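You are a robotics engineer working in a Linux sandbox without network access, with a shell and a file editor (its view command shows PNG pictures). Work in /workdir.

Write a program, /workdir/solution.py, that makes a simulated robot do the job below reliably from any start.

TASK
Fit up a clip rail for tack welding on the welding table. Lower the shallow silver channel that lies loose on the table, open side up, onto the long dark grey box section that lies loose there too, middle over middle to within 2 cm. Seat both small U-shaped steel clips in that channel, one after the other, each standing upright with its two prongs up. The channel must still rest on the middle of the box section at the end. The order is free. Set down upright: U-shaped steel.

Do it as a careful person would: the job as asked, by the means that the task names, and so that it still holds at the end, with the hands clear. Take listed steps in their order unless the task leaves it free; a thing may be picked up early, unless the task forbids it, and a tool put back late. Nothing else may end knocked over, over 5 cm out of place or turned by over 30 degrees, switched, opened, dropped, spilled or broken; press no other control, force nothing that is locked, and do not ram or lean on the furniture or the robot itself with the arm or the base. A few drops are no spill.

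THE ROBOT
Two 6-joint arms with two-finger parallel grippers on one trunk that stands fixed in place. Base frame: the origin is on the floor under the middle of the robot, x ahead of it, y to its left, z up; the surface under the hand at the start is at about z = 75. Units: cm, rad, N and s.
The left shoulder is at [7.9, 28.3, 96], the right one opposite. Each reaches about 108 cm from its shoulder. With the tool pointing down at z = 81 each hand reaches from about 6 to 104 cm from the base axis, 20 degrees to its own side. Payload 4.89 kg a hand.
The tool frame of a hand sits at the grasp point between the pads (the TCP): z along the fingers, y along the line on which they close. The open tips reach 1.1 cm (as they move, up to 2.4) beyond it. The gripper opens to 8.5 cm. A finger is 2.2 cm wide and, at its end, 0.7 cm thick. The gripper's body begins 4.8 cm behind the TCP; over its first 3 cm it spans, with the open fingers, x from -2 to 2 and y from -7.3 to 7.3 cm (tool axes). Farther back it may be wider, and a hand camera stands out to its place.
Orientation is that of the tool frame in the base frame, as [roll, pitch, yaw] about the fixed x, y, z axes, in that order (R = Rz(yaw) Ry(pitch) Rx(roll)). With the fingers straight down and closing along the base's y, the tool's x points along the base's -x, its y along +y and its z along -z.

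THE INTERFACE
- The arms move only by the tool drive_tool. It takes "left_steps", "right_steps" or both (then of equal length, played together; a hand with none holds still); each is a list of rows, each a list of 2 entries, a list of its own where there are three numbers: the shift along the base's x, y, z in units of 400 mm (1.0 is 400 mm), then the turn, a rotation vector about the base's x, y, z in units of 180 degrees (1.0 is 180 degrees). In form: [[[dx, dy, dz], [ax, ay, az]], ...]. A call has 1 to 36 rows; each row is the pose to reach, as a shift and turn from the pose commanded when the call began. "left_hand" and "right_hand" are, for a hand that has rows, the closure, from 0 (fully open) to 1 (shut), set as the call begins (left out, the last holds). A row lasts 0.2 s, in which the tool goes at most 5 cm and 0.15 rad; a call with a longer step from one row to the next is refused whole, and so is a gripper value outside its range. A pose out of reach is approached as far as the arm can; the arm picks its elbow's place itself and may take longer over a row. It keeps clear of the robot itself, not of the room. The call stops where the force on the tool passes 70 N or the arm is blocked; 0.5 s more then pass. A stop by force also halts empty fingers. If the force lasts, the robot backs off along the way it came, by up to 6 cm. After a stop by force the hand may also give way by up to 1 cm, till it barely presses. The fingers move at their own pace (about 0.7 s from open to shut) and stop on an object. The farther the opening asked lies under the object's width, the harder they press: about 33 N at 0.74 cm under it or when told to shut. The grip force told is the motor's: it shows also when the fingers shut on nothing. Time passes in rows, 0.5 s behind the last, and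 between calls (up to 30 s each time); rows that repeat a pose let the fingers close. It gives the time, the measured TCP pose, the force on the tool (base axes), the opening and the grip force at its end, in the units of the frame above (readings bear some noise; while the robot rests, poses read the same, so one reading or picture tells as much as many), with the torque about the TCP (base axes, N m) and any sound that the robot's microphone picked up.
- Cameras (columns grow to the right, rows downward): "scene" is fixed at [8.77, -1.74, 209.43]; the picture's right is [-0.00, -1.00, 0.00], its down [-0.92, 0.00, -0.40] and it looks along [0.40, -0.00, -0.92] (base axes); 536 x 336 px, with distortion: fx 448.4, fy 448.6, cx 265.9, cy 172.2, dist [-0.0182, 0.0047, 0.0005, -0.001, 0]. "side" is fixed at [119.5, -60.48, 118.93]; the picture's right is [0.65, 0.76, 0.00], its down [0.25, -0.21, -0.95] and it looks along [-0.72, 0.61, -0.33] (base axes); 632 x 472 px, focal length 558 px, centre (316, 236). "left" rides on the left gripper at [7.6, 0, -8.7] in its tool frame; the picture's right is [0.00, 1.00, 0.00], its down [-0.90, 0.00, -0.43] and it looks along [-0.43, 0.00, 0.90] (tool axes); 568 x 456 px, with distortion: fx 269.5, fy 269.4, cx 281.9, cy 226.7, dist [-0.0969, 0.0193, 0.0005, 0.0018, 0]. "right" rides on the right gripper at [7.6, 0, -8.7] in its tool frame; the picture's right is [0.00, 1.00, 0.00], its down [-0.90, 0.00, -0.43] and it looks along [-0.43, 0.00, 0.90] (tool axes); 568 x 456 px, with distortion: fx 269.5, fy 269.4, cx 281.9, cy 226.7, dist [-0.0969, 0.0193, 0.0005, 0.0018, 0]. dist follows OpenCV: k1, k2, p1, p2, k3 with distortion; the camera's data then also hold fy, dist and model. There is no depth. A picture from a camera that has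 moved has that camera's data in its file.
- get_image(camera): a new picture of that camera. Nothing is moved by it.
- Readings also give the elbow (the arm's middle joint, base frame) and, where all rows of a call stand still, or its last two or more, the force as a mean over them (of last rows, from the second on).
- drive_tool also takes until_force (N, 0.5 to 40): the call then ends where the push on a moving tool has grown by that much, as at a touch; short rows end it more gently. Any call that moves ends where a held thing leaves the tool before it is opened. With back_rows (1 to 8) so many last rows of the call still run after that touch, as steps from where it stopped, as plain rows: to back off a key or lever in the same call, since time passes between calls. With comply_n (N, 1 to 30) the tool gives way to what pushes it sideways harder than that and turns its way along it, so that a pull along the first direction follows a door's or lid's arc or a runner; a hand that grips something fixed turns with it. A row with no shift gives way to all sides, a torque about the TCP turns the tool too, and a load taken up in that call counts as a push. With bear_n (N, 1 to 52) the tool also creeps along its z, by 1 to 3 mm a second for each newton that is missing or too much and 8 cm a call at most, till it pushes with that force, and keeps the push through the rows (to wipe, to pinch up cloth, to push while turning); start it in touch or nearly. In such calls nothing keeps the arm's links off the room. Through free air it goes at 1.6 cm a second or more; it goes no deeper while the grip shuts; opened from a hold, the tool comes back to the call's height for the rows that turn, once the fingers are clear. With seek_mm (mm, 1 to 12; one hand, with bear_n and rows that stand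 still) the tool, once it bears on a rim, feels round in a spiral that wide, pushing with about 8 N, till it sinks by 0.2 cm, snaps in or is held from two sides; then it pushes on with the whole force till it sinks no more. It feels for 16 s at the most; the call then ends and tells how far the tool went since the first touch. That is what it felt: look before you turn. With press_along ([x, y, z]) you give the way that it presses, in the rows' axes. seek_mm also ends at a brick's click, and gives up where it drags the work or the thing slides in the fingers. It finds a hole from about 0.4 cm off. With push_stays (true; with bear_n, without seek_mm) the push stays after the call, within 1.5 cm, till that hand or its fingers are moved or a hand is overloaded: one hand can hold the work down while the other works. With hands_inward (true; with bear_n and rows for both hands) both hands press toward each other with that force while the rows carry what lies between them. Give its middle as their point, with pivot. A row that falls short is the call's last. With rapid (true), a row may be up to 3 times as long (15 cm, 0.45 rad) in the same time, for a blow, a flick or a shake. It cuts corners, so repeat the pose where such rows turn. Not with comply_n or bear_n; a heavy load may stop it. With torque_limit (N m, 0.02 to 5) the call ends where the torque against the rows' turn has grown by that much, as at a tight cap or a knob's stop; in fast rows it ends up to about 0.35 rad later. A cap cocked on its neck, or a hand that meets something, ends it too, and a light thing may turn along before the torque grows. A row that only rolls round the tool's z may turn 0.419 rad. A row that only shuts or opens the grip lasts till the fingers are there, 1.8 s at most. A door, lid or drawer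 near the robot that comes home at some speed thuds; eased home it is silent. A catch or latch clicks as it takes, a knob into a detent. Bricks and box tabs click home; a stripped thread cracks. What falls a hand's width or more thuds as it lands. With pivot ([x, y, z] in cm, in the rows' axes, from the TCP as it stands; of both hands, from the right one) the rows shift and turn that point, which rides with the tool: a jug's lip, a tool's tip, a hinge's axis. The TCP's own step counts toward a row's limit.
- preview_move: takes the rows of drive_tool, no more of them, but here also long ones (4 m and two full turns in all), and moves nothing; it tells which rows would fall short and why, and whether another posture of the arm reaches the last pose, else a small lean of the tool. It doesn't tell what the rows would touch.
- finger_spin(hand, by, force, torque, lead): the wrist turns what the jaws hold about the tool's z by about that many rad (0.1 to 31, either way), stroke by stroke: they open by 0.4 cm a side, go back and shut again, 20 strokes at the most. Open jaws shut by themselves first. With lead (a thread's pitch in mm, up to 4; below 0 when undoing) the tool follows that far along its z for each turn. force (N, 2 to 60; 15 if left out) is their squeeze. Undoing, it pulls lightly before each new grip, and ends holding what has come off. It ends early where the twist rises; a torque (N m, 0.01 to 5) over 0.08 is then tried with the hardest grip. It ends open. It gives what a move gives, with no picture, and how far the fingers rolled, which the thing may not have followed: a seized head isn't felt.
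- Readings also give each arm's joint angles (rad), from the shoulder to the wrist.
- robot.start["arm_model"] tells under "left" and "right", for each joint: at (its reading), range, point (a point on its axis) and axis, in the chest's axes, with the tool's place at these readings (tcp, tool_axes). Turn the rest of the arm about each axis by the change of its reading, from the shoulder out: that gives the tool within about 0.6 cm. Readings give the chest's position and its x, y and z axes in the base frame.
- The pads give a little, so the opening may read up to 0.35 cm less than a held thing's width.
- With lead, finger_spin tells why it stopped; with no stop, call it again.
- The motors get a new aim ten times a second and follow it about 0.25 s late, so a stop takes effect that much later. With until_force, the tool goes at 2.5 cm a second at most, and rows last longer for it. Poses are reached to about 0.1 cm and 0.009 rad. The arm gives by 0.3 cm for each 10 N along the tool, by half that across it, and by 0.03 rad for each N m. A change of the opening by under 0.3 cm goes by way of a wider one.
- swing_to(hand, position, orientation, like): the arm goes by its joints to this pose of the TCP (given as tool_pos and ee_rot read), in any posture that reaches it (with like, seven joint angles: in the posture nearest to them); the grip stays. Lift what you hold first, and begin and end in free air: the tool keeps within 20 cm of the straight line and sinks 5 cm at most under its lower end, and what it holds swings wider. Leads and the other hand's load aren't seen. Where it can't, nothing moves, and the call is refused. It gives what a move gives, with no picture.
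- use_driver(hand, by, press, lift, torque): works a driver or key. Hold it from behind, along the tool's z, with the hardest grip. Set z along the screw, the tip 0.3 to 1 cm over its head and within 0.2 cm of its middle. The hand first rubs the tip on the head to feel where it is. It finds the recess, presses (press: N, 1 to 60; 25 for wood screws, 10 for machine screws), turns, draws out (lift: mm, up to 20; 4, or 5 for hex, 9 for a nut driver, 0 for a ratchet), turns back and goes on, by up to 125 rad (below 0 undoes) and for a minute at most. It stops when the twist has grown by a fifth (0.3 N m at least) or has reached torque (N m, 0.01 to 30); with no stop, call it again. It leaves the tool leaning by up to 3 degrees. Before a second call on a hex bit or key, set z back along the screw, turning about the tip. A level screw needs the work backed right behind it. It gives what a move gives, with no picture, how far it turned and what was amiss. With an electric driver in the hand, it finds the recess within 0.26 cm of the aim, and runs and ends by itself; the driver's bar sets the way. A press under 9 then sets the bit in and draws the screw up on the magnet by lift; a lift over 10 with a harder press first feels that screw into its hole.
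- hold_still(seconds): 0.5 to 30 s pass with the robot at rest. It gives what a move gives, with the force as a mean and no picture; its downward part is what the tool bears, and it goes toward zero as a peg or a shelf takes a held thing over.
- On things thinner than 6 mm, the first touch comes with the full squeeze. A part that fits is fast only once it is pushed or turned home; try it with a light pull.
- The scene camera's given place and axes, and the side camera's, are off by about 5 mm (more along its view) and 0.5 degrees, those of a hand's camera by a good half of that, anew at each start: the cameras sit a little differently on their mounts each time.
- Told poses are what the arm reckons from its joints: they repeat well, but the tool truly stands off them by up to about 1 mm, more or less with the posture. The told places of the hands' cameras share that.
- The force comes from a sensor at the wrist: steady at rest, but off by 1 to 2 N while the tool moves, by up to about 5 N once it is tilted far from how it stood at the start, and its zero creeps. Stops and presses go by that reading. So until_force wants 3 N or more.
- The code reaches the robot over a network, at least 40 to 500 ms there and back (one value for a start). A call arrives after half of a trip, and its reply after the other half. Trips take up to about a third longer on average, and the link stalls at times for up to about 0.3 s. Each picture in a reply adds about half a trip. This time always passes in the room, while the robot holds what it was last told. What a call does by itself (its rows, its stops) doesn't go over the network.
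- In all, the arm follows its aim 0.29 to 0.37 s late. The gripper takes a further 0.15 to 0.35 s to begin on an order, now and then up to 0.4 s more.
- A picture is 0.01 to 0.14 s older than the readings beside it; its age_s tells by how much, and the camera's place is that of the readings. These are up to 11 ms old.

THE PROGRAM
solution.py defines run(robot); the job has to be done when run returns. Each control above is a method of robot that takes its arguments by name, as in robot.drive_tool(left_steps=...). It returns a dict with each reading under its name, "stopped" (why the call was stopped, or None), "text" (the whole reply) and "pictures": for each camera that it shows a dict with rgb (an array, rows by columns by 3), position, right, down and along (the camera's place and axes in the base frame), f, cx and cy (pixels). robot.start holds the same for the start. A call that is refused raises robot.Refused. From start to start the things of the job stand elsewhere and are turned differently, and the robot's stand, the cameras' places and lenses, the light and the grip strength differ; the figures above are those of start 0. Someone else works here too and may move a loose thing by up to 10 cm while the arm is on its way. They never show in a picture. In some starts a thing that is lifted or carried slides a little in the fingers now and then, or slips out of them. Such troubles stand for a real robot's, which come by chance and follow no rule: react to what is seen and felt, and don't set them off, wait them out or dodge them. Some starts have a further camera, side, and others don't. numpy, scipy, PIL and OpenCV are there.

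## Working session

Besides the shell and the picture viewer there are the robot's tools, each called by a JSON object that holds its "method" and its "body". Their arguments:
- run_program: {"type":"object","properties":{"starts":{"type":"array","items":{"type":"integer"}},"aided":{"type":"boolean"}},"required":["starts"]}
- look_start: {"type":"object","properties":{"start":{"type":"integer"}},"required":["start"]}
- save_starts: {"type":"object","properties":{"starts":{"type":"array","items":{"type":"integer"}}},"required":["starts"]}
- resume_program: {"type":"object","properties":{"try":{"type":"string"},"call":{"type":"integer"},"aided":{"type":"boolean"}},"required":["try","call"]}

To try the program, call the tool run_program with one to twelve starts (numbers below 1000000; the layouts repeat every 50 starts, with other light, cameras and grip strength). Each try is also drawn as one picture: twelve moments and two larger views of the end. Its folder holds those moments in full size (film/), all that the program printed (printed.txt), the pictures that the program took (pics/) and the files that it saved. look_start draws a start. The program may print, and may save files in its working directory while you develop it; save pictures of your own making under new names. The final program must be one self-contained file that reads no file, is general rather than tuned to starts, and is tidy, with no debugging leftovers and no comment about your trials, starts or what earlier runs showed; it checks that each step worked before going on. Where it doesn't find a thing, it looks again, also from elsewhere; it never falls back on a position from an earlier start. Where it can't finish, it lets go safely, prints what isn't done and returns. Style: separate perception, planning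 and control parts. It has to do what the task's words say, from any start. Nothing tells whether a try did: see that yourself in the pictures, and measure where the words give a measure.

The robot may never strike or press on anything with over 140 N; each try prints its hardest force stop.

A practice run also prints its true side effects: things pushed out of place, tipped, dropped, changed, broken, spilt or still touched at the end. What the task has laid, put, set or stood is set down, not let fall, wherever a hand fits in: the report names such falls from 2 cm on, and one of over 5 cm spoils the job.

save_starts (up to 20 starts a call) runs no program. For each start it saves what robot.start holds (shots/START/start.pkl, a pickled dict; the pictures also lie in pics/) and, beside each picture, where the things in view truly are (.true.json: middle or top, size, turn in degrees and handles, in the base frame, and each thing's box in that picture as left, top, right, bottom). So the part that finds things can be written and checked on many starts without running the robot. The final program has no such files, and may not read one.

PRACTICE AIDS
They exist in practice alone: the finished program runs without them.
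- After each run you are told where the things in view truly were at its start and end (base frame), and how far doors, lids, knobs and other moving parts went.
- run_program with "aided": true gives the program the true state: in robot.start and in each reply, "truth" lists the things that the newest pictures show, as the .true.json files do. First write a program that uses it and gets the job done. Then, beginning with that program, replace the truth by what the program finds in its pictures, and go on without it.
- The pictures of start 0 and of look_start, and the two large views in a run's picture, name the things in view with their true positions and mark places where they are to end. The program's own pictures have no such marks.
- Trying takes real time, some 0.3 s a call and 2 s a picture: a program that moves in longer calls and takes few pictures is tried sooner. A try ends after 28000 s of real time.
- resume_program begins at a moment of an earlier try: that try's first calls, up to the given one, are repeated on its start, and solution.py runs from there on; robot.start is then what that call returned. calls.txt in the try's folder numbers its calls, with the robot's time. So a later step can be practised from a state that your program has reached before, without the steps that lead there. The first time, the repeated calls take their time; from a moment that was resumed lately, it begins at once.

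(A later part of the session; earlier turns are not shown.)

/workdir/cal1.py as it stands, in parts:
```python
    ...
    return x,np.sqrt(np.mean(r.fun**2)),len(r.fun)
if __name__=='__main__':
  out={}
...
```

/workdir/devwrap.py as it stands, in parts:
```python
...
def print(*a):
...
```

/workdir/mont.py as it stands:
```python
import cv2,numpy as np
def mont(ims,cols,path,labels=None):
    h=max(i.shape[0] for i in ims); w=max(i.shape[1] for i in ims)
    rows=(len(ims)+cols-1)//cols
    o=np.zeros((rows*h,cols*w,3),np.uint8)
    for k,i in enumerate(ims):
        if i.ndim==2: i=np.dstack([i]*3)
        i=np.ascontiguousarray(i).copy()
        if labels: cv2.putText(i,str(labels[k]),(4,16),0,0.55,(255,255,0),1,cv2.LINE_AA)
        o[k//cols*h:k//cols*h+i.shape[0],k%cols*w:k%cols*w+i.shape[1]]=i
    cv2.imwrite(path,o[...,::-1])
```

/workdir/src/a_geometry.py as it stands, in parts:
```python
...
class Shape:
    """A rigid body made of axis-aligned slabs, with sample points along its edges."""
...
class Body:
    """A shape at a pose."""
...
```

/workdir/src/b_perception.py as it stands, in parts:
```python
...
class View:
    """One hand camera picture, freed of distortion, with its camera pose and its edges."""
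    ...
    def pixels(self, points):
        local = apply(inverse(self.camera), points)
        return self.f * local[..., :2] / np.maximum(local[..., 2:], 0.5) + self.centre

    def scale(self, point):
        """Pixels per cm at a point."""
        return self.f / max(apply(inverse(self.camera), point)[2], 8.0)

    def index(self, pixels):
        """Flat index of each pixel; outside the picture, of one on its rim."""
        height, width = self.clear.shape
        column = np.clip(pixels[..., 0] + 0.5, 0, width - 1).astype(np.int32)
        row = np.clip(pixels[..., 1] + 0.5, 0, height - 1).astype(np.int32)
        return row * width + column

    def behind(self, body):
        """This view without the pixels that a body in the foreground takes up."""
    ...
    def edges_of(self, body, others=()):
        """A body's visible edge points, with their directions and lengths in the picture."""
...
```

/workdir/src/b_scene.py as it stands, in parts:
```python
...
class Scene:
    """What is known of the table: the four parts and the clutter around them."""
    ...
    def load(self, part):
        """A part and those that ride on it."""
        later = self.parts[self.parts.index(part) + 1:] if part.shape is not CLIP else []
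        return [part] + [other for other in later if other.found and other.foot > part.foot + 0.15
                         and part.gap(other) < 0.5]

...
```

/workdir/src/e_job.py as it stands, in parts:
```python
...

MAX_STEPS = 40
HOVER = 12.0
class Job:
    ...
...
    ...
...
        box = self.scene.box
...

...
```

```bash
            undone.append("the channel does not rest on the middle of the box section")
        undone += ["a clip is not seated in the channel" for clip in self.scene.clips if not self.scene.is_seated(clip)]
        if not undone and not self.inspected:
            undone.append("the rail has not been checked")
        print("Not done: " + "; ".join(undone) + "." if undone else "The clip rail is fitted up.")

    def travel(self, hand, goal):
        """Take an empty hand to a pose, opening it on the way."""
        self.hands.follow({hand: self.planner.route(hand, self.hands.pose(hand), goal, MAX_OPENING)}, MAX_OPENING)

    def make_room(self, hand, poses):
        """Have the other hand stand by, clear of this hand's poses."""
        idle = OTHER[hand]
        aside = self.planner.stand_by(idle, [self.hands.pose(hand), *poses])
        distance, angle = separation(self.hands.pose(idle), aside)
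        if distance > 3 or angle > 0.15:
            self.travel(idle, aside)

    def survey(self):
        pictures = {hand: [] for hand in HANDS}
        for station in self.planner.survey_stations():
            self.hands.follow({hand: [pose] for hand, pose in station.items()}, MAX_OPENING)
            for hand in HANDS:
                pictures[hand].append(self.hands.picture(hand))
        self.hands.mount_errors = {hand: mount_error(pictures[hand], MAX_OPENING) for hand in HANDS}
        self.scene.survey([self.hands.corrected(hand, *picture) for hand in HANDS for picture in pictures[hand]])

    def look_around(self, place, parts):
        """Examine parts in close views of a place; tells whether all were found."""
        views = []
        for hand, poses in self.planner.tours(place):
            if poses:
                if separation(self.hands.pose(hand), poses[-1])[1] < separation(self.hands.pose(hand), poses[0])[1]:
                    poses.reverse()
                self.make_room(hand, poses)
                for pose in poses:
                    self.travel(hand, pose)
                    views.append(self.hands.look(hand))
                parts = [part for part in parts if not self.scene.examine(part, views, place)]
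                if not parts:
                    return True
        return False

    def seek(self, part):
        if not any(self.look_around(place, [part]) for place in self.planner.search_places(part)):
            self.abandoned.append(part)

    def inspect(self):
        """Check the box section and all that lies on it."""
        box = self.scene.box
        self.look_around(box.centre + 2 * Z, [box] + [part for part in self.scene.others(box) if box.gap(part) < 3])
        self.inspected = True

    def confirm(self, part, views, tolerance):
        before = Body(part.shape, part.pose)
        if not self.scene.confirm(part, views):
            raise Setback(f"the {part.name} is not where it was")
        if part.mismatch(before) > tolerance:
            raise Setback(f"the {part.name} has moved")

    def transfer(self, part):
        move = self.planner.next_move(part)
        if move is None:
            print(f"There is no safe way to move the {part.name} as it lies.")
            self.abandoned.append(part)
            return
        hand, part = move.hand, move.part
        self.make_room(hand, [backed(move.take, HOVER), move.take, move.put])
        self.travel(hand, backed(move.take, HOVER))
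        self.confirm(part, [self.hands.look(hand)], 1.2)
        try:
            self.pick(move)
            self.place(move)
        finally:
            self.let_go(move)

    def pick(self, move):
        hands, hand, part = self.hands, move.hand, move.part
        hands.follow({hand: [self.planner.arms[hand].nearest(move.poised)]}, move.bite.opening, step=2.5)
        self.confirm(part, [hands.look(hand)], 0.8)
        self.inspected = False
        hands.follow({hand: [self.planner.arms[hand].nearest(move.poised)]})
        hands.feel_to(hand, move.take, 0.5)
        if separation(hands.pose(hand), move.take)[0] < 0.6:
            hands.grip(hand, 0.0)
        if not hands.holds(hand, move.bite.width):
            self.planner.failed_takes.append(move.take)
            part.found = False
            raise Setback(f"the fingers did not get hold of the {part.name}")

    def place(self, move):
        """Bring a held part to its goal; if that is no longer to be had, to a free spot."""
        part, load = move.part, self.scene.load(move.part)
        grips = [(0.0, move.hand, move.bite)]
        self.ride(move, load)
        for attempt in range(8):
            self.carry(move, load)
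            if not move.is_final or self.support_is_in_place(move, load):
                if self.set_down(move, load):
                    return
            supports = all(support.found for support in self.scene.parts[:2])
            again = move.is_final and supports and attempt < 4 and self.planner.best_move(
                part, self.planner.final_poses(part), grips)
            if again:
                again.is_final = True
            else:
                arm, up = self.planner.arms[move.hand], move.goal[2, :3]
                spots = self.planner.free_spots(part, up, lambda pose: separation(pose, move.goal)[0] > 6
                                                and arm.strain(pose @ move.bite.held) < np.inf)
                again = self.planner.best_move(part, spots, grips)
            move = again or move
            self.make_room(move.hand, [move.put])
        raise Setback(f"there was no place to set the {part.name} down")

    def ride(self, move, load):
        """Let the poses of a load follow the hand, and check that it is still held."""
        motion = self.hands.pose(move.hand) @ inverse(move.bite.held) @ inverse(move.part.pose)
        for part in load:
            part.pose = motion @ part.pose
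        if not self.hands.holds(move.hand, move.bite.width):
            for part in load:
                part.found = False
            raise Setback(f"the {move.part.name} slipped out of the fingers")

    def carry(self, move, load):
        hand, sliding = move.hand, move.bite.width < 1 or move.part.shape is BOX
        path = self.planner.route(hand, self.hands.pose(hand), move.put, move.bite.width, load, 0.4 if sliding else CLEARANCE)
        try:
            self.hands.follow({hand: path[:1]}, step=1.5)
            self.ride(move, load)
            self.hands.follow({hand: path[1:]}, step=3.0)
        finally:
            self.ride(move, load)

    def support_is_in_place(self, move, load):
        """Look with both hands at what the held part is to rest on, and follow a small shift of it."""
        support = self.scene.box if move.part.shape is CHANNEL else self.scene.channel
        hidden = load + [Body(part.shape, shifted(part.pose, -0.8 * Z)) for part in load]
        views = [functools.reduce(View.behind, hidden, self.hands.look(hand)) for hand in HANDS]
        before = Body(support.shape, support.pose)
        if not self.scene.confirm(support, views) or support.mismatch(before) > 1.0:
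            return False
        move.goal = support.pose @ inverse(before.pose) @ move.goal
        return True

    def set_down(self, move, load):
        """Lower a held part till it touches; tells whether it did so at about the height of its goal."""
        hands, hand = self.hands, move.hand
        hands.follow({hand: [shifted(move.put, Z * (hands.pose(hand)[2, 3] - move.put[2, 3]))]})
        touched = hands.feel_to(hand, shifted(move.put, -1.0 * Z), 0.3)
        self.ride(move, load)
        if not touched or hands.pose(hand)[2, 3] - move.put[2, 3] > 0.8 * move.part.shape.size[2]:
            return False
        motion = move.goal @ inverse(move.part.pose)
        for part in load:
            part.pose = motion @ part.pose
        hands.grip(hand, move.bite.opening - 0.5)
        return True

    def let_go(self, move):
        """Set down whatever is still held, open the fingers and draw them out."""
        hands, hand = self.hands, move.hand
        if hands.holds(hand, move.bite.width):
            move.part.found = False
            hands.feel_to(hand, shifted(hands.pose(hand), Z * (TABLE_Z - 1 - move.part.foot)), 0.4)
        if hands.opening(hand) < move.bite.opening - 0.9:
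            hands.grip(hand, move.bite.opening - 0.5)
        hands.follow({hand: [self.planner.arms[hand].nearest(backed(hands.pose(hand), back)) for back in (2, 4, 6)]})


def run(robot):
    Job(robot).run()
EOF
python3 - <<'EOF'
p='/workdir/src/b_perception.py'; s=open(p).read()
s=s.replace("return (-best.centre if best.score > 0.3 else np.zeros(3)), best.score","return -best.centre if best.score > 0.3 else np.zeros(3)")
open(p,'w').write(s)
EOF
cat > devwrap.py <<'EOF'


# ---- development wrapper ----
import pickle, time, traceback, builtins
LOG=[]; RECS=[]; CALLS=[]; TRUTH={'now':[]}; CLOCK={'t':0}; REPLIES=[]
def log(*a): LOG.append(f"{CLOCK['t']:6.1f} "+' '.join(map(str,a)))
def print(*a):
    log('>>',*a); builtins.print(*[str(x)[:90] for x in a])
KEY={BOX:'box sec',CHANNEL:'channel',CLIP:'spacer'}
def terr(b):
    ts=[t for t in TRUTH['now'] if KEY[b.shape] in t['name']]
    if not ts or b.pose is None: return ''
    t=min(ts,key=lambda t:np.linalg.norm(t['centre']-b.centre))
    e=(b.centre-t['centre'])@b.pose[:3,:3]
    bad=' BAD' if np.linalg.norm(e)>0.6 or abs(b.tilt/DEG-t['tilt'])>8 else ''
    return f"err {e.round(2)} yaw {wrap(heading(b.pose[:3,0])/DEG-t['yaw'],180):.0f} tilt {b.tilt/DEG:.0f}/{t['tilt']}{bad}"
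class Spy:
    def __init__(s,r):
        s.r=r; s.start=r.start; s.Refused=r.Refused; s.note(r.start)
    def note(s,rep):
        if rep.get('truth'): TRUTH['now']=[t for t in rep['truth'] if 'size' in t]
        if 'time' in rep: CLOCK['t']=rep['time']
        return rep
    def drive_tool(s,**k):
        rep=s.note(s.r.drive_tool(**k)); REPLIES.append(rep)
        if rep['stopped'] and 'as was asked' not in rep['stopped']: log('STOP',rep['stopped'][:150])
        return rep
    def get_image(s,**k):
        rep=s.note(s.r.get_image(**k)); REPLIES.append(rep); return rep
def spy(cls,name,after):
    f=getattr(cls,name)
    def g(*a,**k):
        t=time.process_time(); r=f(*a,**k); after(a,r,time.process_time()-t); return r
    setattr(cls,name,g)
def _conc(a,r,t):
    s=a[0]; b=s._best(); e=s.expected
    riv=[m for m in s.matches if b is None or m.mismatch(b)>1.0 or abs(m.tilt-b.tilt)>0.5]
    rv=max(riv,key=lambda m:m.merit) if riv else None
    import inspect
    log(' ',inspect.stack()[2].function,s.part.name[:4],len(s.views),'v',f'best {b.score:.2f}/{b.merit:.0f}' if b else 'NONE', ('exp' if b is e else f'(exp {e.score:.2f}/{e.merit:.0f})') if e else '', f'riv {rv.score:.2f}/{rv.merit:.0f}' if rv else '', terr(s.part))
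spy(Search,'conclude',_conc)
def _mv(a,m,t):
    if m: log('MOVE',m.part.name,m.hand,'final' if m.is_final else 'spot','w',m.bite.width,f'cost {m.bite.cost:.1f}','from',m.part.centre.round(1),'to',m.goal[:3,3].round(1),'up',m.goal[2,:3].round(0),'ang',(a[0].arms[m.hand].angles(m.take)/DEG).round(),(a[0].arms[m.hand].angles(m.put)/DEG).round(),f'{t:.1f}s')
spy(Planner,'next_move',_mv)
spy(Job,'set_down',lambda a,r,t: log('  set_down',r,f'dz {a[0].hands.pose(a[1].hand)[2,3]-a[1].put[2,3]:.2f}',terr(a[1].part)))
spy(Job,'pick',lambda a,r,t: log('  picked',a[0].hands.opening(a[1].hand),a[0].hands.readings[a[1].hand+'_grip_force']))
PRELUDE=None
def run(robot):
    np.set_printoptions(suppress=True,linewidth=200)
    t0=time.process_time()
    try:
        job=Job(Spy(robot))
        if PRELUDE: PRELUDE(job)
        job.run()
    except Exception: log(traceback.format_exc()); builtins.print('EXC',traceback.format_exc()[-400:])
    finally:
        import resource
        log('cpu',round(time.process_time()-t0),'rss',resource.getrusage(0).ru_maxrss//1000)
        if not globals().get('REPLAY'):
            open('log.txt','w').write('\n'.join(LOG)+'\n')
            pickle.dump(({k:v for k,v in robot.start.items() if k!='pictures'},REPLIES),open('replies.pkl','wb'))
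EOF
cat > mk.sh <<'EOF'
#!/bin/bash
# usage: mk.sh [dev [prelude.py]]
cd /workdir
cat src/a_geometry.py src/b_perception.py src/b_scene.py src/c_planning.py src/d_control.py src/e_job.py > solution.py
if [ "$1" = dev ]; then cat devwrap.py $2 >> solution.py; fi
OMP_NUM_THREADS=1 python3 -B -c "import solution" && wc -l solution.py
EOF
chmod +x mk.sh; ./mk.sh dev; df -h /workdir | tail -1
```

```text
1464 solution.py
/dev/vda        252G  2.0G   80G   3% /
```

{"method": "run_program", "body": {"starts": [0,1], "aided": true}}

```text
start 0: the program ran to its end; ended at 381 s after 185 calls; force stops 0; side effects: none; picture: runs/007_start0/film.png
truly, at the start (base frame, cm): 240 mm steel channel middle [84.3, 14.7, 75.8], turned -90.0 degrees; 300 mm box section offcut middle [69.9, 22.9, 77.0], turned -109.0 degrees; u-shaped spacer middle [53.1, 23.9, 77.1], turned 0.0 degrees; u-shaped spacer middle [54.1, -31.6, 77.1], turned 143.0 degrees; locking pliers middle [92.0, 35.7, 75.8], turned 167.0 degrees; locking pliers lever middle [94.0, 35.9, 75.8], turned to 0.0 degrees (shut 0.0, open 30.0); tube tote handle middle [82.6, 73.1, 80.9], turned to 0.0 degrees (shut 0.0, open 95.0)
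truly, at the end (base frame, cm): 240 mm steel channel middle [88.0, 13.8, 75.8], turned -111.0 degrees; 300 mm box section offcut middle [69.9, 22.9, 77.0], turned -109.0 degrees; u-shaped spacer middle [53.1, 23.9, 77.1], turned 0.0 degrees; u-shaped spacer middle [54.1, -31.6, 77.1], turned 143.0 degrees; locking pliers middle [92.0, 35.7, 75.8], turned 167.0 degrees; locking pliers lever middle [94.0, 35.9, 75.8], turned to 0.0 degrees (shut 0.0, open 30.0); tube handle middle [78.3, -38.6, 76.4], turned -148.0 degrees
truly, parts that move: locking pliers lever turns from 0 (shut) to 30 (open) degrees: 0 at the start, 0 to 0 on the way, 0 at the end; tube tote handle turns from 0 (shut) to 95 (open) degrees: 0 at the start, 0 to 0 on the way, 0 at the end; locking pliers lever turns from 0 (shut) to 30 (open) degrees: 0 at the start, 0 to 0 on the way, 0 at the end; locking pliers lever turns from 0 (shut) to 30 (open) degrees: 0 at the start, 0 to 0 on the way, 0 at the end; locking pliers lever turns from 0 (shut) to 30 (open) degrees: 0 at the start, 0 to 0 on the way, 0 at the end
There is no safe way to move the channel as it lies.
Not done: the channel does not rest on the middle of the box section; a clip is not seated

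start 1: the program ran to its end; ended at 141 s after 76 calls; force stops 0; side effects: none; picture: runs/007_start1/film.png
truly, at the start (base frame, cm): 240 mm steel channel middle [83.7, -1.9, 75.8], turned -90.0 degrees; 300 mm box section offcut middle [63.5, 15.0, 77.0], turned 85.0 degrees; u-shaped spacer middle [72.1, 9.6, 77.1], turned 61.0 degrees; u-shaped spacer middle [46.4, -14.6, 77.1], turned 60.0 degrees; tube handle middle [78.3, -43.6, 76.4], turned -148.0 degrees
truly, at the end (base frame, cm): 240 mm steel channel middle [63.3, 15.4, 79.8], turned -95.0 degrees; 300 mm box section offcut middle [63.5, 15.0, 77.0], turned 85.0 degrees; u-shaped spacer middle [63.5, 19.8, 81.4], turned -5.0 degrees; u-shaped spacer middle [62.7, 11.0, 81.4], turned -5.0 degrees; locking pliers middle [92.0, 30.7, 75.8], turned 167.0 degrees; locking pliers lever middle [94.0, 30.9, 75.8], turned to 0.0 degrees (shut 0.0, open 30.0); tube handle middle [78.3, -43.6, 76.4], turned -148.0 degrees
truly, parts that move: locking pliers lever turns from 0 (shut) to 30 (open) degrees: 0 at the start, 0 to 0 on the way, 0 at the end; locking pliers lever turns from 0 (shut) to 30 (open) degrees: 0 at the start, 0 to 0 on the way, 0 at the end; locking pliers lever turns from 0 (shut) to 30 (open) degrees: 0 at the start, 0 to 0 on the way, 0 at the end; locking pliers lever turns from 0 (shut) to 30 (open) degrees: 0 at the start, 0 to 0 on the way, 0 at the end
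The clip rail is fitted up.
```

```bash
cd /workdir && cat runs/007_start1/log.txt; head -50 runs/007_start0/log.txt
```

```text
   6.2   survey box  6 v best 0.34/485  riv 0.22/105 err [-0.22 -0.    0.  ] yaw -0 tilt 0/0
   6.2   survey chan 6 v best 0.42/1168  riv 0.29/637 err [-0.15 -0.11  0.  ] yaw 0 tilt 0/0
   6.2   survey clip 6 v best 0.43/485  riv 0.40/260 err [-0.25 -0.05  0.  ] yaw -1 tilt 0/0
   6.2   survey clip 6 v best 0.40/260  riv 0.22/38 err [-0.07 -0.07  0.  ] yaw -2 tilt 0/0
   6.2 MOVE channel right final w 4.0 cost 0.0 from [83.8 -2.  75.8] to [63.5 14.8 79.8] up [0. 0. 1.] ang [ 0. -0. 90.] [ 0. -0. 85.] 0.1s
  22.0   confirm chan 1 v best 0.51/638 exp riv 0.40/466 err [ 0.06 -0.05  0.  ] yaw 0 tilt 0/0
  24.1   confirm chan 1 v best 0.36/499 exp riv 0.32/409 err [-0.34 -0.05  0.  ] yaw 0 tilt 0/0
  29.6   picked 4.0 25.9
  34.6   confirm box  2 v best 0.37/84 exp riv 0.26/78 err [0.09 0.34 0.  ] yaw -0 tilt 0/0
  41.2   set_down True dz -0.01 err [-0.29  0.1   0.  ] yaw -0 tilt 0/0
  56.6   examine box  3 v best 0.36/374 exp riv 0.22/111 err [-0.19  0.02  0.  ] yaw 0 tilt 0/0
  56.6   examine chan 3 v best 0.36/1109 exp riv 0.43/819 err [-0.15  0.17  0.  ] yaw 1 tilt 0/0
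  56.6 MOVE clip left final w 4.4 cost 0.0 from [72.   9.4 77.1] to [63.5 19.8 81.4] up [-0. -0.  1.] ang [ 0. -0. 60.] [ 0. -0. -4.] 0.7s
  62.4   confirm clip 1 v best 0.46/127 exp riv 0.15/0 err [-0.01 -0.23  0.  ] yaw 1 tilt 0/0
  64.5   confirm clip 1 v best 0.38/141 exp riv 0.15/3 err [ 0.09 -0.19  0.  ] yaw 1 tilt 0/0
  70.5   picked 4.4 25.7
  75.1   confirm chan 2 v best 0.31/393 exp riv 0.24/226 err [-0.14  0.09  0.  ] yaw 1 tilt 0/0
  82.1   set_down True dz 0.04 err [ 0.04 -0.04 -0.  ] yaw 1 tilt 0/0
  93.1   examine box  3 v best 0.34/345 exp riv 0.20/82 err [-0.19  0.03  0.  ] yaw 0 tilt 0/0
  93.1   examine chan 3 v best 0.35/1023 exp riv 0.38/673 err [-0.13  0.23  0.  ] yaw 0 tilt 0/0
  93.1   examine clip 3 v best 0.24/121 exp riv 0.20/50 err [-0.08 -0.13 -0.  ] yaw 1 tilt 0/0
  93.1 MOVE clip right final w 4.4 cost 2.2 from [ 46.4 -14.7  77.1] to [62.7 10.8 81.4] up [-0. -0.  1.] ang [-13.   8.  58.] [ 1. 15. -5.] 0.1s
 105.2   confirm clip 1 v best 0.52/135 exp riv 0.14/-5 err [ 0.09 -0.04  0.  ] yaw -0 tilt 0/0
 107.3   confirm clip 1 v best 0.39/120 exp riv 0.17/22 err [ 0.12 -0.03  0.  ] yaw -1 tilt 0/0
 112.9   picked 4.4 25.4
 119.0   confirm chan 2 v best 0.37/525 exp riv 0.33/454 err [0.05 0.15 0.  ] yaw -0 tilt 0/0
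 125.8   set_down True dz 0.05 err [ 0.06 -0.01 -0.  ] yaw -0 tilt 0/0
 140.7   examine box  3 v best 0.38/408 exp riv 0.22/117 err [-0.19  0.02  0.  ] yaw 0 tilt 0/0
 140.7   examine chan 3 v best 0.36/1031 exp riv 0.42/757 err [-0.13  0.21  0.  ] yaw 1 tilt 0/0
 140.7   examine clip 3 v best 0.28/163 exp riv 0.22/68 err [ 0.02 -0.16 -0.  ] yaw 1 tilt 0/0
 140.7   examine clip 3 v best 0.29/181 exp riv 0.22/53 err [ 0.07 -0.17 -0.  ] yaw -1 tilt 0/0
 140.7 >> The clip rail is fitted up.
 140.7 cpu 27 rss 483
   8.5   survey box  6 v best 0.44/854  riv 0.35/576 err [0.01 0.17 0.  ] yaw -0 tilt 0/0
   8.5   survey chan 6 v best 0.34/920  riv 0.25/460 err [ 0.06 -0.01  0.  ] yaw 1 tilt 0/0
   8.5   survey clip 6 v best 0.39/175  riv 0.40/138 err [-0.07 -0.01  0.  ] yaw 0 tilt 0/0
   8.5   survey clip 6 v best 0.40/138  riv 0.20/46 err [ 0.05 -0.1   0.  ] yaw 1 tilt 0/0
   8.5 MOVE channel left final w 4.0 cost 0.0 from [84.3 14.8 75.8] to [69.7 23.  79.8] up [0. 0. 1.] ang [ 0. -0. 91.] [ 0. -0. 71.] 0.1s
  26.2   confirm chan 1 v best 0.48/615 exp riv 0.43/539 err [ 0.02 -0.12  0.  ] yaw 0 tilt 0/0
  29.0   confirm chan 1 v best 0.37/548 exp riv 0.33/421 err [ 0.15 -0.13  0.  ] yaw 0 tilt 0/0
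  35.6   picked 4.0 32.8
  40.1   confirm box  2 v NONE (exp 0.20/7) riv 0.20/7 err [0.01 0.17 0.  ] yaw -0 tilt 0/0
  55.2   set_down True dz 0.03 err [ 0.22 -0.03 -0.  ] yaw 0 tilt 0/0
  67.8   examine box  3 v best 0.42/945 exp riv 0.32/573 err [0.03 0.09 0.  ] yaw -0 tilt 0/0
  67.8 MOVE channel left final w 4.0 cost 0.0 from [86.  12.  75.8] to [69.8 23.  79.8] up [0. 0. 1.] ang [ 0. -0. 71.] [ 0. -0. 71.] 0.0s
  76.6   confirm chan 1 v best 0.48/614 exp riv 0.41/473 err [ 0.03 -0.17 -0.  ] yaw -0 tilt 0/0
  79.4   confirm chan 1 v best 0.40/615 exp riv 0.35/270 err [ 0.11 -0.15 -0.  ] yaw 0 tilt 0/0
  86.1   picked 4.0 32.7
  91.0   confirm box  2 v NONE (exp 0.18/4) riv 0.18/4 err [0.03 0.09 0.  ] yaw -0 tilt 0/0
 106.3   set_down True dz 0.12 err [-0. -0.  0.] yaw -0 tilt 0/0
 118.6   examine box  3 v best 0.41/924 exp riv 0.31/540 err [0.02 0.08 0.  ] yaw -0 tilt 0/0
 118.6 MOVE channel left final w 4.0 cost 0.0 from [88.  14.  75.8] to [69.8 22.9 79.8] up [0. 0. 1.] ang [ 0. -0. 71.] [ 0. -0. 71.] 0.0s
 127.3   confirm chan 1 v best 0.48/608 exp riv 0.39/389 err [-0.01 -0.08  0.  ] yaw -0 tilt 0/0
 130.2   confirm chan 1 v best 0.43/697 exp riv 0.41/606 err [ 0.04 -0.08 -0.  ] yaw -0 tilt 0/0
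 136.8   picked 4.0 32.8
 141.7   confirm box  2 v NONE (exp 0.19/6) riv 0.19/6 err [0.02 0.08 0.  ] yaw -0 tilt 0/0
 157.3   set_down True dz 0.03 err [-0.  0.  0.] yaw -0 tilt 0/0
 169.7   examine box  3 v best 0.43/983 exp riv 0.34/642 err [0.05 0.08 0.  ] yaw -0 tilt 0/0
 169.7 MOVE channel left final w 4.0 cost 0.0 from [88.  14.  75.8] to [69.8 23.  79.8] up [0. 0. 1.] ang [ 0. -0. 71.] [ 0. -0. 71.] 0.0s
 178.3   confirm chan 1 v best 0.46/577 exp riv 0.40/395 err [ 0.   -0.11  0.  ] yaw -0 tilt 0/0
 181.1   confirm chan 1 v best 0.43/691 exp riv 0.25/219 err [ 0.09 -0.1  -0.  ] yaw -0 tilt 0/0
 187.8   picked 4.0 33.1
 192.7   confirm box  2 v NONE (exp 0.19/5) riv 0.19/6 err [0.05 0.08 0.  ] yaw -0 tilt 0/0
 207.9   set_down True dz 0.07 err [ 0.19  0.07 -0.  ] yaw -0 tilt 0/0
 220.1   examine box  3 v best 0.44/1038 exp riv 0.36/709 err [0.03 0.09 0.  ] yaw -0 tilt 0/0
 220.1 MOVE channel left final w 4.0 cost 0.0 from [88.  14.  75.8] to [69.8 23.  79.8] up [0. 0. 1.] ang [ 0. -0. 71.] [ 0. -0. 71.] 0.0s
 229.0   confirm chan 1 v best 0.48/622 exp riv 0.42/395 err [ 0.06 -0.04 -0.  ] yaw -0 tilt 0/0
 231.8   confirm chan 1 v best 0.42/674 exp riv 0.26/239 err [ 0.26 -0.03 -0.  ] yaw -0 tilt 0/0
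 238.2   picked 4.0 32.7
 243.2   confirm box  2 v NONE (exp 0.19/6) riv 0.20/7 err [0.03 0.09 0.  ] yaw -0 tilt 0/0
 258.4   set_down True dz 0.00 err [ 0.32  0.   -0.  ] yaw 0 tilt 1/0
 270.6   examine box  3 v best 0.43/1010 exp riv 0.33/621 err [0.02 0.08 0.  ] yaw -0 tilt 0/0
 270.6 MOVE channel left final w 4.0 cost 0.0 from [88.  14.  75.8] to [69.8 22.9 79.8] up [0. 0. 1.] ang [ 0. -0. 71.] [ 0. -0. 71.] 0.0s
 279.5   confirm chan 1 v best 0.46/591 exp riv 0.43/436 err [ 0.05 -0.17 -0.  ] yaw -0 tilt 1/0
 282.4   confirm chan 1 v best 0.42/656 exp riv 0.25/207 err [ 0.07 -0.14 -0.  ] yaw 0 tilt 1/0
 288.2   picked 4.0 32.9
 293.2   confirm box  2 v best 0.23/12 (exp 0.20/7) riv 0.20/7 err [ 0.22 -0.57  0.  ] yaw -2 tilt 0/0 BAD
 297.8   confirm box  2 v NONE (exp 0.21/9) riv 0.21/9 err [ 0.22 -0.57  0.  ] yaw -2 tilt 0/0 BAD
 313.4   set_down True dz 0.05 err [-0.04  0.09  0.  ] yaw -0 tilt 13/0 BAD
 325.8   examine box  3 v best 0.43/1009 exp riv 0.36/715 err [0.   0.09 0.  ] yaw -0 tilt 0/0
 325.8 MOVE channel left final w 4.0 cost 0.2 from [88.  14.  75.8] to [69.8 22.9 79.8] up [0. 0. 1.] ang [ 0. -0. 69.] [ 0. -0. 71.] 0.0s
 334.5   confirm chan 1 v best 0.49/629 exp riv 0.40/393 err [-0.02 -0.1   0.  ] yaw -1 tilt 13/0 BAD
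 337.2   confirm chan 1 v best 0.43/709 exp riv 0.11/-78 err [ 0.17 -0.09 -0.  ] yaw -0 tilt 13/0 BAD
```

```bash
cd /workdir && python3 - <<'EOF'
p='devwrap.py'; s=open(p).read()
s=s.replace("PRELUDE=None\n",'''_vi=View.__init__
def _init(s,pic): _vi(s,pic); s.pic=pic; s.masks=[]
View.__init__=_init
def _beh(a,r,t): r.masks=a[0].masks+[(a[1].shape.slabs,a[1].pose)]
spy(View,'behind',_beh)
def record(name):
    f=getattr(Scene,name)
    def g(s,*a):
        views=a[0] if name=='survey' else a[1]
        CALLS.append(dict(name=name,t=CLOCK['t'],part=None if name=='survey' else s.parts.index(a[0]),rest=a[2:],state=[(p.pose,p.found) for p in s.parts],clutter=s.clutter,truth=TRUTH['now'],views=[(v.pic,v.camera,v.masks) for v in views]))
        return f(s,*a)
    setattr(Scene,name,g)
for n in ('survey','confirm','examine'): record(n)
PRELUDE=None
''')
s=s.replace("pickle.dump(({k:v for k,v in robot.start.items() if k!='pictures'},REPLIES),open('replies.pkl','wb'))","pickle.dump(CALLS,open('calls.pkl','wb'))")
s=s.replace("; REPLIES.append(rep)","")
s=s.replace("log(' ',inspect.stack()[2].function,","log(' ',len(CALLS)-1,inspect.stack()[2].function,")
open(p,'w').write(s)
EOF
cat > rp.py <<'EOF'
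"""offline replay of recorded perception calls"""
import sys,glob,os
from mont import mont
exec(''.join(open('/workdir/src/'+f+'.py').read() for f in 'a_geometry b_perception b_scene c_planning d_control e_job'.split())+open('/workdir/devwrap.py').read())
np.set_printoptions(suppress=True,linewidth=200)
LAST={}
spy(Search,'conclude',lambda a,r,t: LAST.update(s=a[0]))
def calls(d): return pickle.load(open(glob.glob(f'/workdir/runs/{d}')[0]+'/calls.pkl','rb'))
_VC={}
def setup(c):
    sc=Scene(); sc.clutter=c['clutter']
    for p,(pose,f) in zip(sc.parts,c['state']): p.pose,p.found=pose,f
    V=[]
    for pic,cam,masks in c['views']:
        v=View(pic); v.camera=cam
        for sl,pose in masks: v=v.behind(Body(Shape(sl,spacing=50),pose))
        V.append(v)
    TRUTH['now']=c['truth']; CLOCK['t']=c['t']
    return sc,V
def redo(c):
    sc,V=setup(c); LOG.clear(); CALLS.clear()
    if c['name']=='survey': sc.survey(V)
    else: getattr(sc,c['name'])(sc.parts[c['part']],V,*c['rest'])
    return sc,V
def draw(v,im,b,col,sc=1,off=(0,0),others=()):
    for p in v.pixels(v.edges_of(b,others)[0]):
        q=(p+0.5-off)*sc-0.5
        if abs(q).max()<5000: cv2.circle(im,tuple(np.rint(q*16).astype(int)),12 if sc>1 else 6,col,-1,cv2.LINE_AA,4)
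def tile(v,part,others,half=None,size=340,edges=False):
    im=(v.rgb*(0.6+0.4*v.clear[...,None])).astype(np.uint8) if not edges else np.dstack([(v.strength*255*(0.3+0.7*v.clear)).astype(np.uint8)]*3)
    if half is None:
        im=np.ascontiguousarray(im); draw(v,im,part,(255,0,0),1,(0,0),others); return im
    c=v.pixels(part.centre); r=int(half*v.scale(part.centre)); o=np.rint(c-r).astype(int); k=size/(2*r)
    im=cv2.resize(cv2.warpAffine(im,np.array([[1,0,-o[0]],[0,1,-o[1]]],float),(2*r,2*r)),(size,size),interpolation=cv2.INTER_CUBIC)
    if edges or half>6: draw(v,im,part,(255,0,0),k,o,others)
    return im
def out(*a): builtins.print(*a,flush=True)
if __name__=='__main__':
    ims=[]; half=float(os.environ['HALF']) if 'HALF' in os.environ else None
    for a in sys.argv[1:]:
        d,i=a.split(':'); c=calls(d)[int(i)]; sc,V=redo(c); out(*LOG); s=LAST['s']
        ims+=[tile(v,s.part,s.others,half) for v in s.views]
        if half: ims+=[tile(v,s.part,s.others,half,edges=True) for v in s.views]
    mont(ims,int(os.environ.get('COLS',3 if half else 2)),'/workdir/v/rp.png')
EOF
sed -i 's/^MAX_STEPS = 40/MAX_STEPS = 14/' src/e_job.py; ./mk.sh dev
```

```text
1477 solution.py
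```

{"method": "run_program", "body": {"starts": [0,1], "aided": true}}

```text
start 0: the program ran to its end; ended at 360 s after 171 calls; force stops 0; side effects: none; picture: runs/008_start0/film.png
truly, at the start (base frame, cm): 240 mm steel channel middle [84.3, 14.7, 75.8], turned -90.0 degrees; 300 mm box section offcut middle [69.9, 22.9, 77.0], turned -109.0 degrees; u-shaped spacer middle [53.1, 23.9, 77.1], turned 0.0 degrees; u-shaped spacer middle [54.1, -31.6, 77.1], turned 143.0 degrees; locking pliers middle [92.0, 35.7, 75.8], turned 167.0 degrees; locking pliers lever middle [94.0, 35.9, 75.8], turned to 0.0 degrees (shut 0.0, open 30.0); tube tote handle middle [82.6, 73.1, 80.9], turned to 0.0 degrees (shut 0.0, open 95.0)
truly, at the end (base frame, cm): 240 mm steel channel middle [88.0, 13.8, 75.8], turned -109.0 degrees; 300 mm box section offcut middle [69.9, 22.9, 77.0], turned -109.0 degrees; u-shaped spacer middle [53.1, 23.9, 77.1], turned 0.0 degrees; u-shaped spacer middle [54.1, -31.6, 77.1], turned 143.0 degrees; locking pliers middle [92.0, 35.7, 75.8], turned 167.0 degrees; locking pliers lever middle [94.0, 35.9, 75.8], turned to 0.0 degrees (shut 0.0, open 30.0); locking pliers middle [115.1, 22.6, 75.8], turned -153.0 degrees; locking pliers lever middle [116.5, 24.1, 75.8], turned to 0.0 degrees (shut 0.0, open 30.0); locking pliers middle [126.4, 3.0, 75.8], turned -150.0 degrees; locking pliers lever middle [127.8, 4.6, 75.8], turned to 0.0 degrees (shut 0.0, open 30.0); tube weldment middle [125.1, 36.3, 76.6], turned -92.0 degrees; tube handle middle [78.3, -38.6, 76.4], turned -148.0 degrees
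truly, parts that move: locking pliers lever turns from 0 (shut) to 30 (open) degrees: 0 at the start, 0 to 0 on the way, 0 at the end; tube tote handle turns from 0 (shut) to 95 (open) degrees: 0 at the start, 0 to 0 on the way, 0 at the end; locking pliers lever turns from 0 (shut) to 30 (open) degrees: 0 at the start, 0 to 0 on the way, 0 at the end; locking pliers lever turns from 0 (shut) to 30 (open) degrees: 0 at the start, 0 to 0 on the way, 0 at the end; locking pliers lever turns from 0 (shut) to 30 (open) degrees: 0 at the start, 0 to 0 on the way, 0 at the end
Not done: a box section was not found; the channel does not rest on the middle of the box

start 1: the program ran to its end; ended at 137 s after 76 calls; force stops 0; side effects: none; picture: runs/008_start1/film.png
truly, at the start (base frame, cm): 240 mm steel channel middle [83.7, -1.9, 75.8], turned -90.0 degrees; 300 mm box section offcut middle [63.5, 15.0, 77.0], turned 85.0 degrees; u-shaped spacer middle [72.1, 9.6, 77.1], turned 61.0 degrees; u-shaped spacer middle [46.4, -14.6, 77.1], turned 60.0 degrees; tube handle middle [78.3, -43.6, 76.4], turned -148.0 degrees
truly, at the end (base frame, cm): 240 mm steel channel middle [63.2, 15.0, 79.8], turned -95.0 degrees; 300 mm box section offcut middle [63.5, 15.0, 77.0], turned 85.0 degrees; u-shaped spacer middle [63.4, 19.4, 81.4], turned -5.0 degrees; u-shaped spacer middle [62.5, 10.6, 81.4], turned -6.0 degrees; locking pliers middle [92.0, 30.7, 75.8], turned 167.0 degrees; locking pliers lever middle [94.0, 30.9, 75.8], turned to 0.0 degrees (shut 0.0, open 30.0); tube handle middle [78.3, -43.6, 76.4], turned -148.0 degrees
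truly, parts that move: locking pliers lever turns from 0 (shut) to 30 (open) degrees: 0 at the start, 0 to 0 on the way, 0 at the end; locking pliers lever turns from 0 (shut) to 30 (open) degrees: 0 at the start, 0 to 0 on the way, 0 at the end; locking pliers lever turns from 0 (shut) to 30 (open) degrees: 0 at the start, 0 to 0 on the way, 0 at the end; locking pliers lever turns from 0 (shut) to 30 (open) degrees: 0 at the start, 0 to 0 on the way, 0 at the end
The clip rail is fitted up.
```

```bash
cd /workdir && export OMP_NUM_THREADS=1 && python3 rp.py 008_start0:3 008_start1:3
```

```text
Traceback (most recent call last):
  File "/workdir/rp.py", line 41, in <module>
    d,i=a.split(':'); c=calls(d)[int(i)]; sc,V=redo(c); out(*LOG); s=LAST['s']
                                               ~~~~^^^
  File "/workdir/rp.py", line 21, in redo
    sc,V=setup(c); LOG.clear(); CALLS.clear()
         ~~~~~^^^
  File "/workdir/rp.py", line 16, in setup
    for sl,pose in masks: v=v.behind(Body(Shape(sl,spacing=50),pose))
                                          ~~~~~^^^^^^^^^^^^^^^
  File "<string>", line 93, in __init__
ValueError: all the input array dimensions except for the concatenation axis must match exactly, but along dimension 1, the array at index 0 has size 0 and the array at index 1 has size 3
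```

View /workdir/v/rp.png

```text
The path /workdir/v/rp.png does not exist. Please provide a valid path.
```

```bash
cd /workdir && export OMP_NUM_THREADS=1 && sed -i 's/Shape(sl,spacing=50)/types.SimpleNamespace(slabs=sl)/; s/^import sys,glob,os/import sys,glob,os,types/' rp.py && python3 rp.py 008_start0:3 008_start1:3
```

```text
  38.8   0 g box  2 v NONE (exp 0.19/5) riv 0.19/6 err [-0.   0.2  0. ] yaw -0 tilt 0/0
  33.8   0 g box  2 v best 0.38/86 exp riv 0.24/60 err [0.08 0.37 0.  ] yaw -0 tilt 0/0
```

View /workdir/v/rp.png

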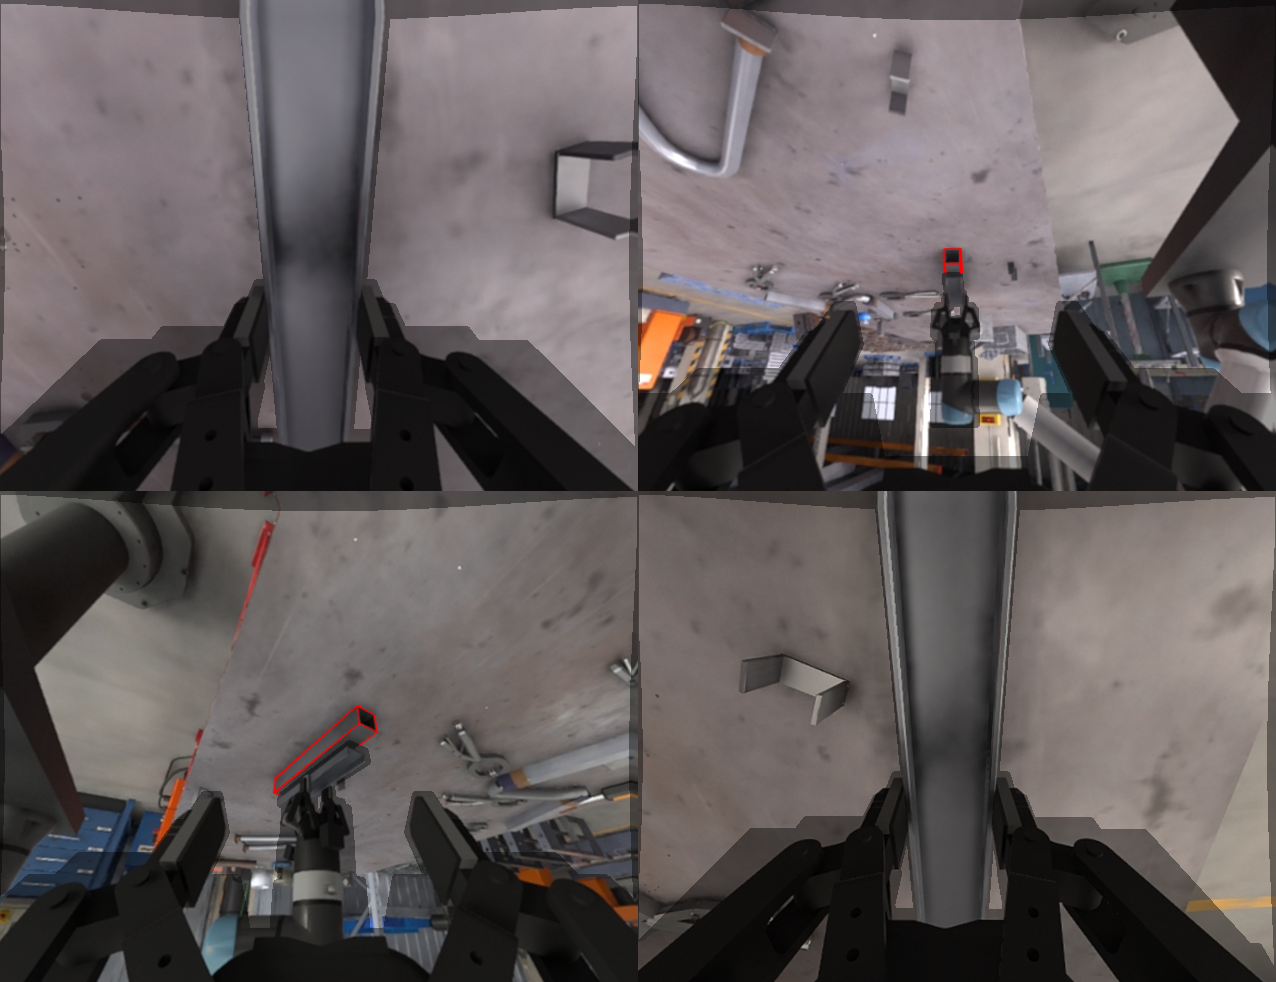

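```bash
cd /workdir && export OMP_NUM_THREADS=1 && grep -n "clip 3" runs/008_start1/log.txt; HALF=5 python3 rp.py 008_start1:11
```

```text
21:  90.9   11 examine clip 3 v best 0.25/129 exp riv 0.20/50 err [-0.01 -0.22 -0.  ] yaw 1 tilt 0/0
30: 136.7   17 examine clip 3 v best 0.26/143 exp riv 0.21/60 err [-0.01 -0.21 -0.  ] yaw 0 tilt 0/0
31: 136.7   18 examine clip 3 v best 0.29/180 exp riv 0.21/44 err [ 0.05 -0.18 -0.  ] yaw -2 tilt 0/0
  90.9   0 g clip 3 v best 0.25/129 exp riv 0.20/50 err [-0.01 -0.22 -0.  ] yaw 1 tilt 0/0
```

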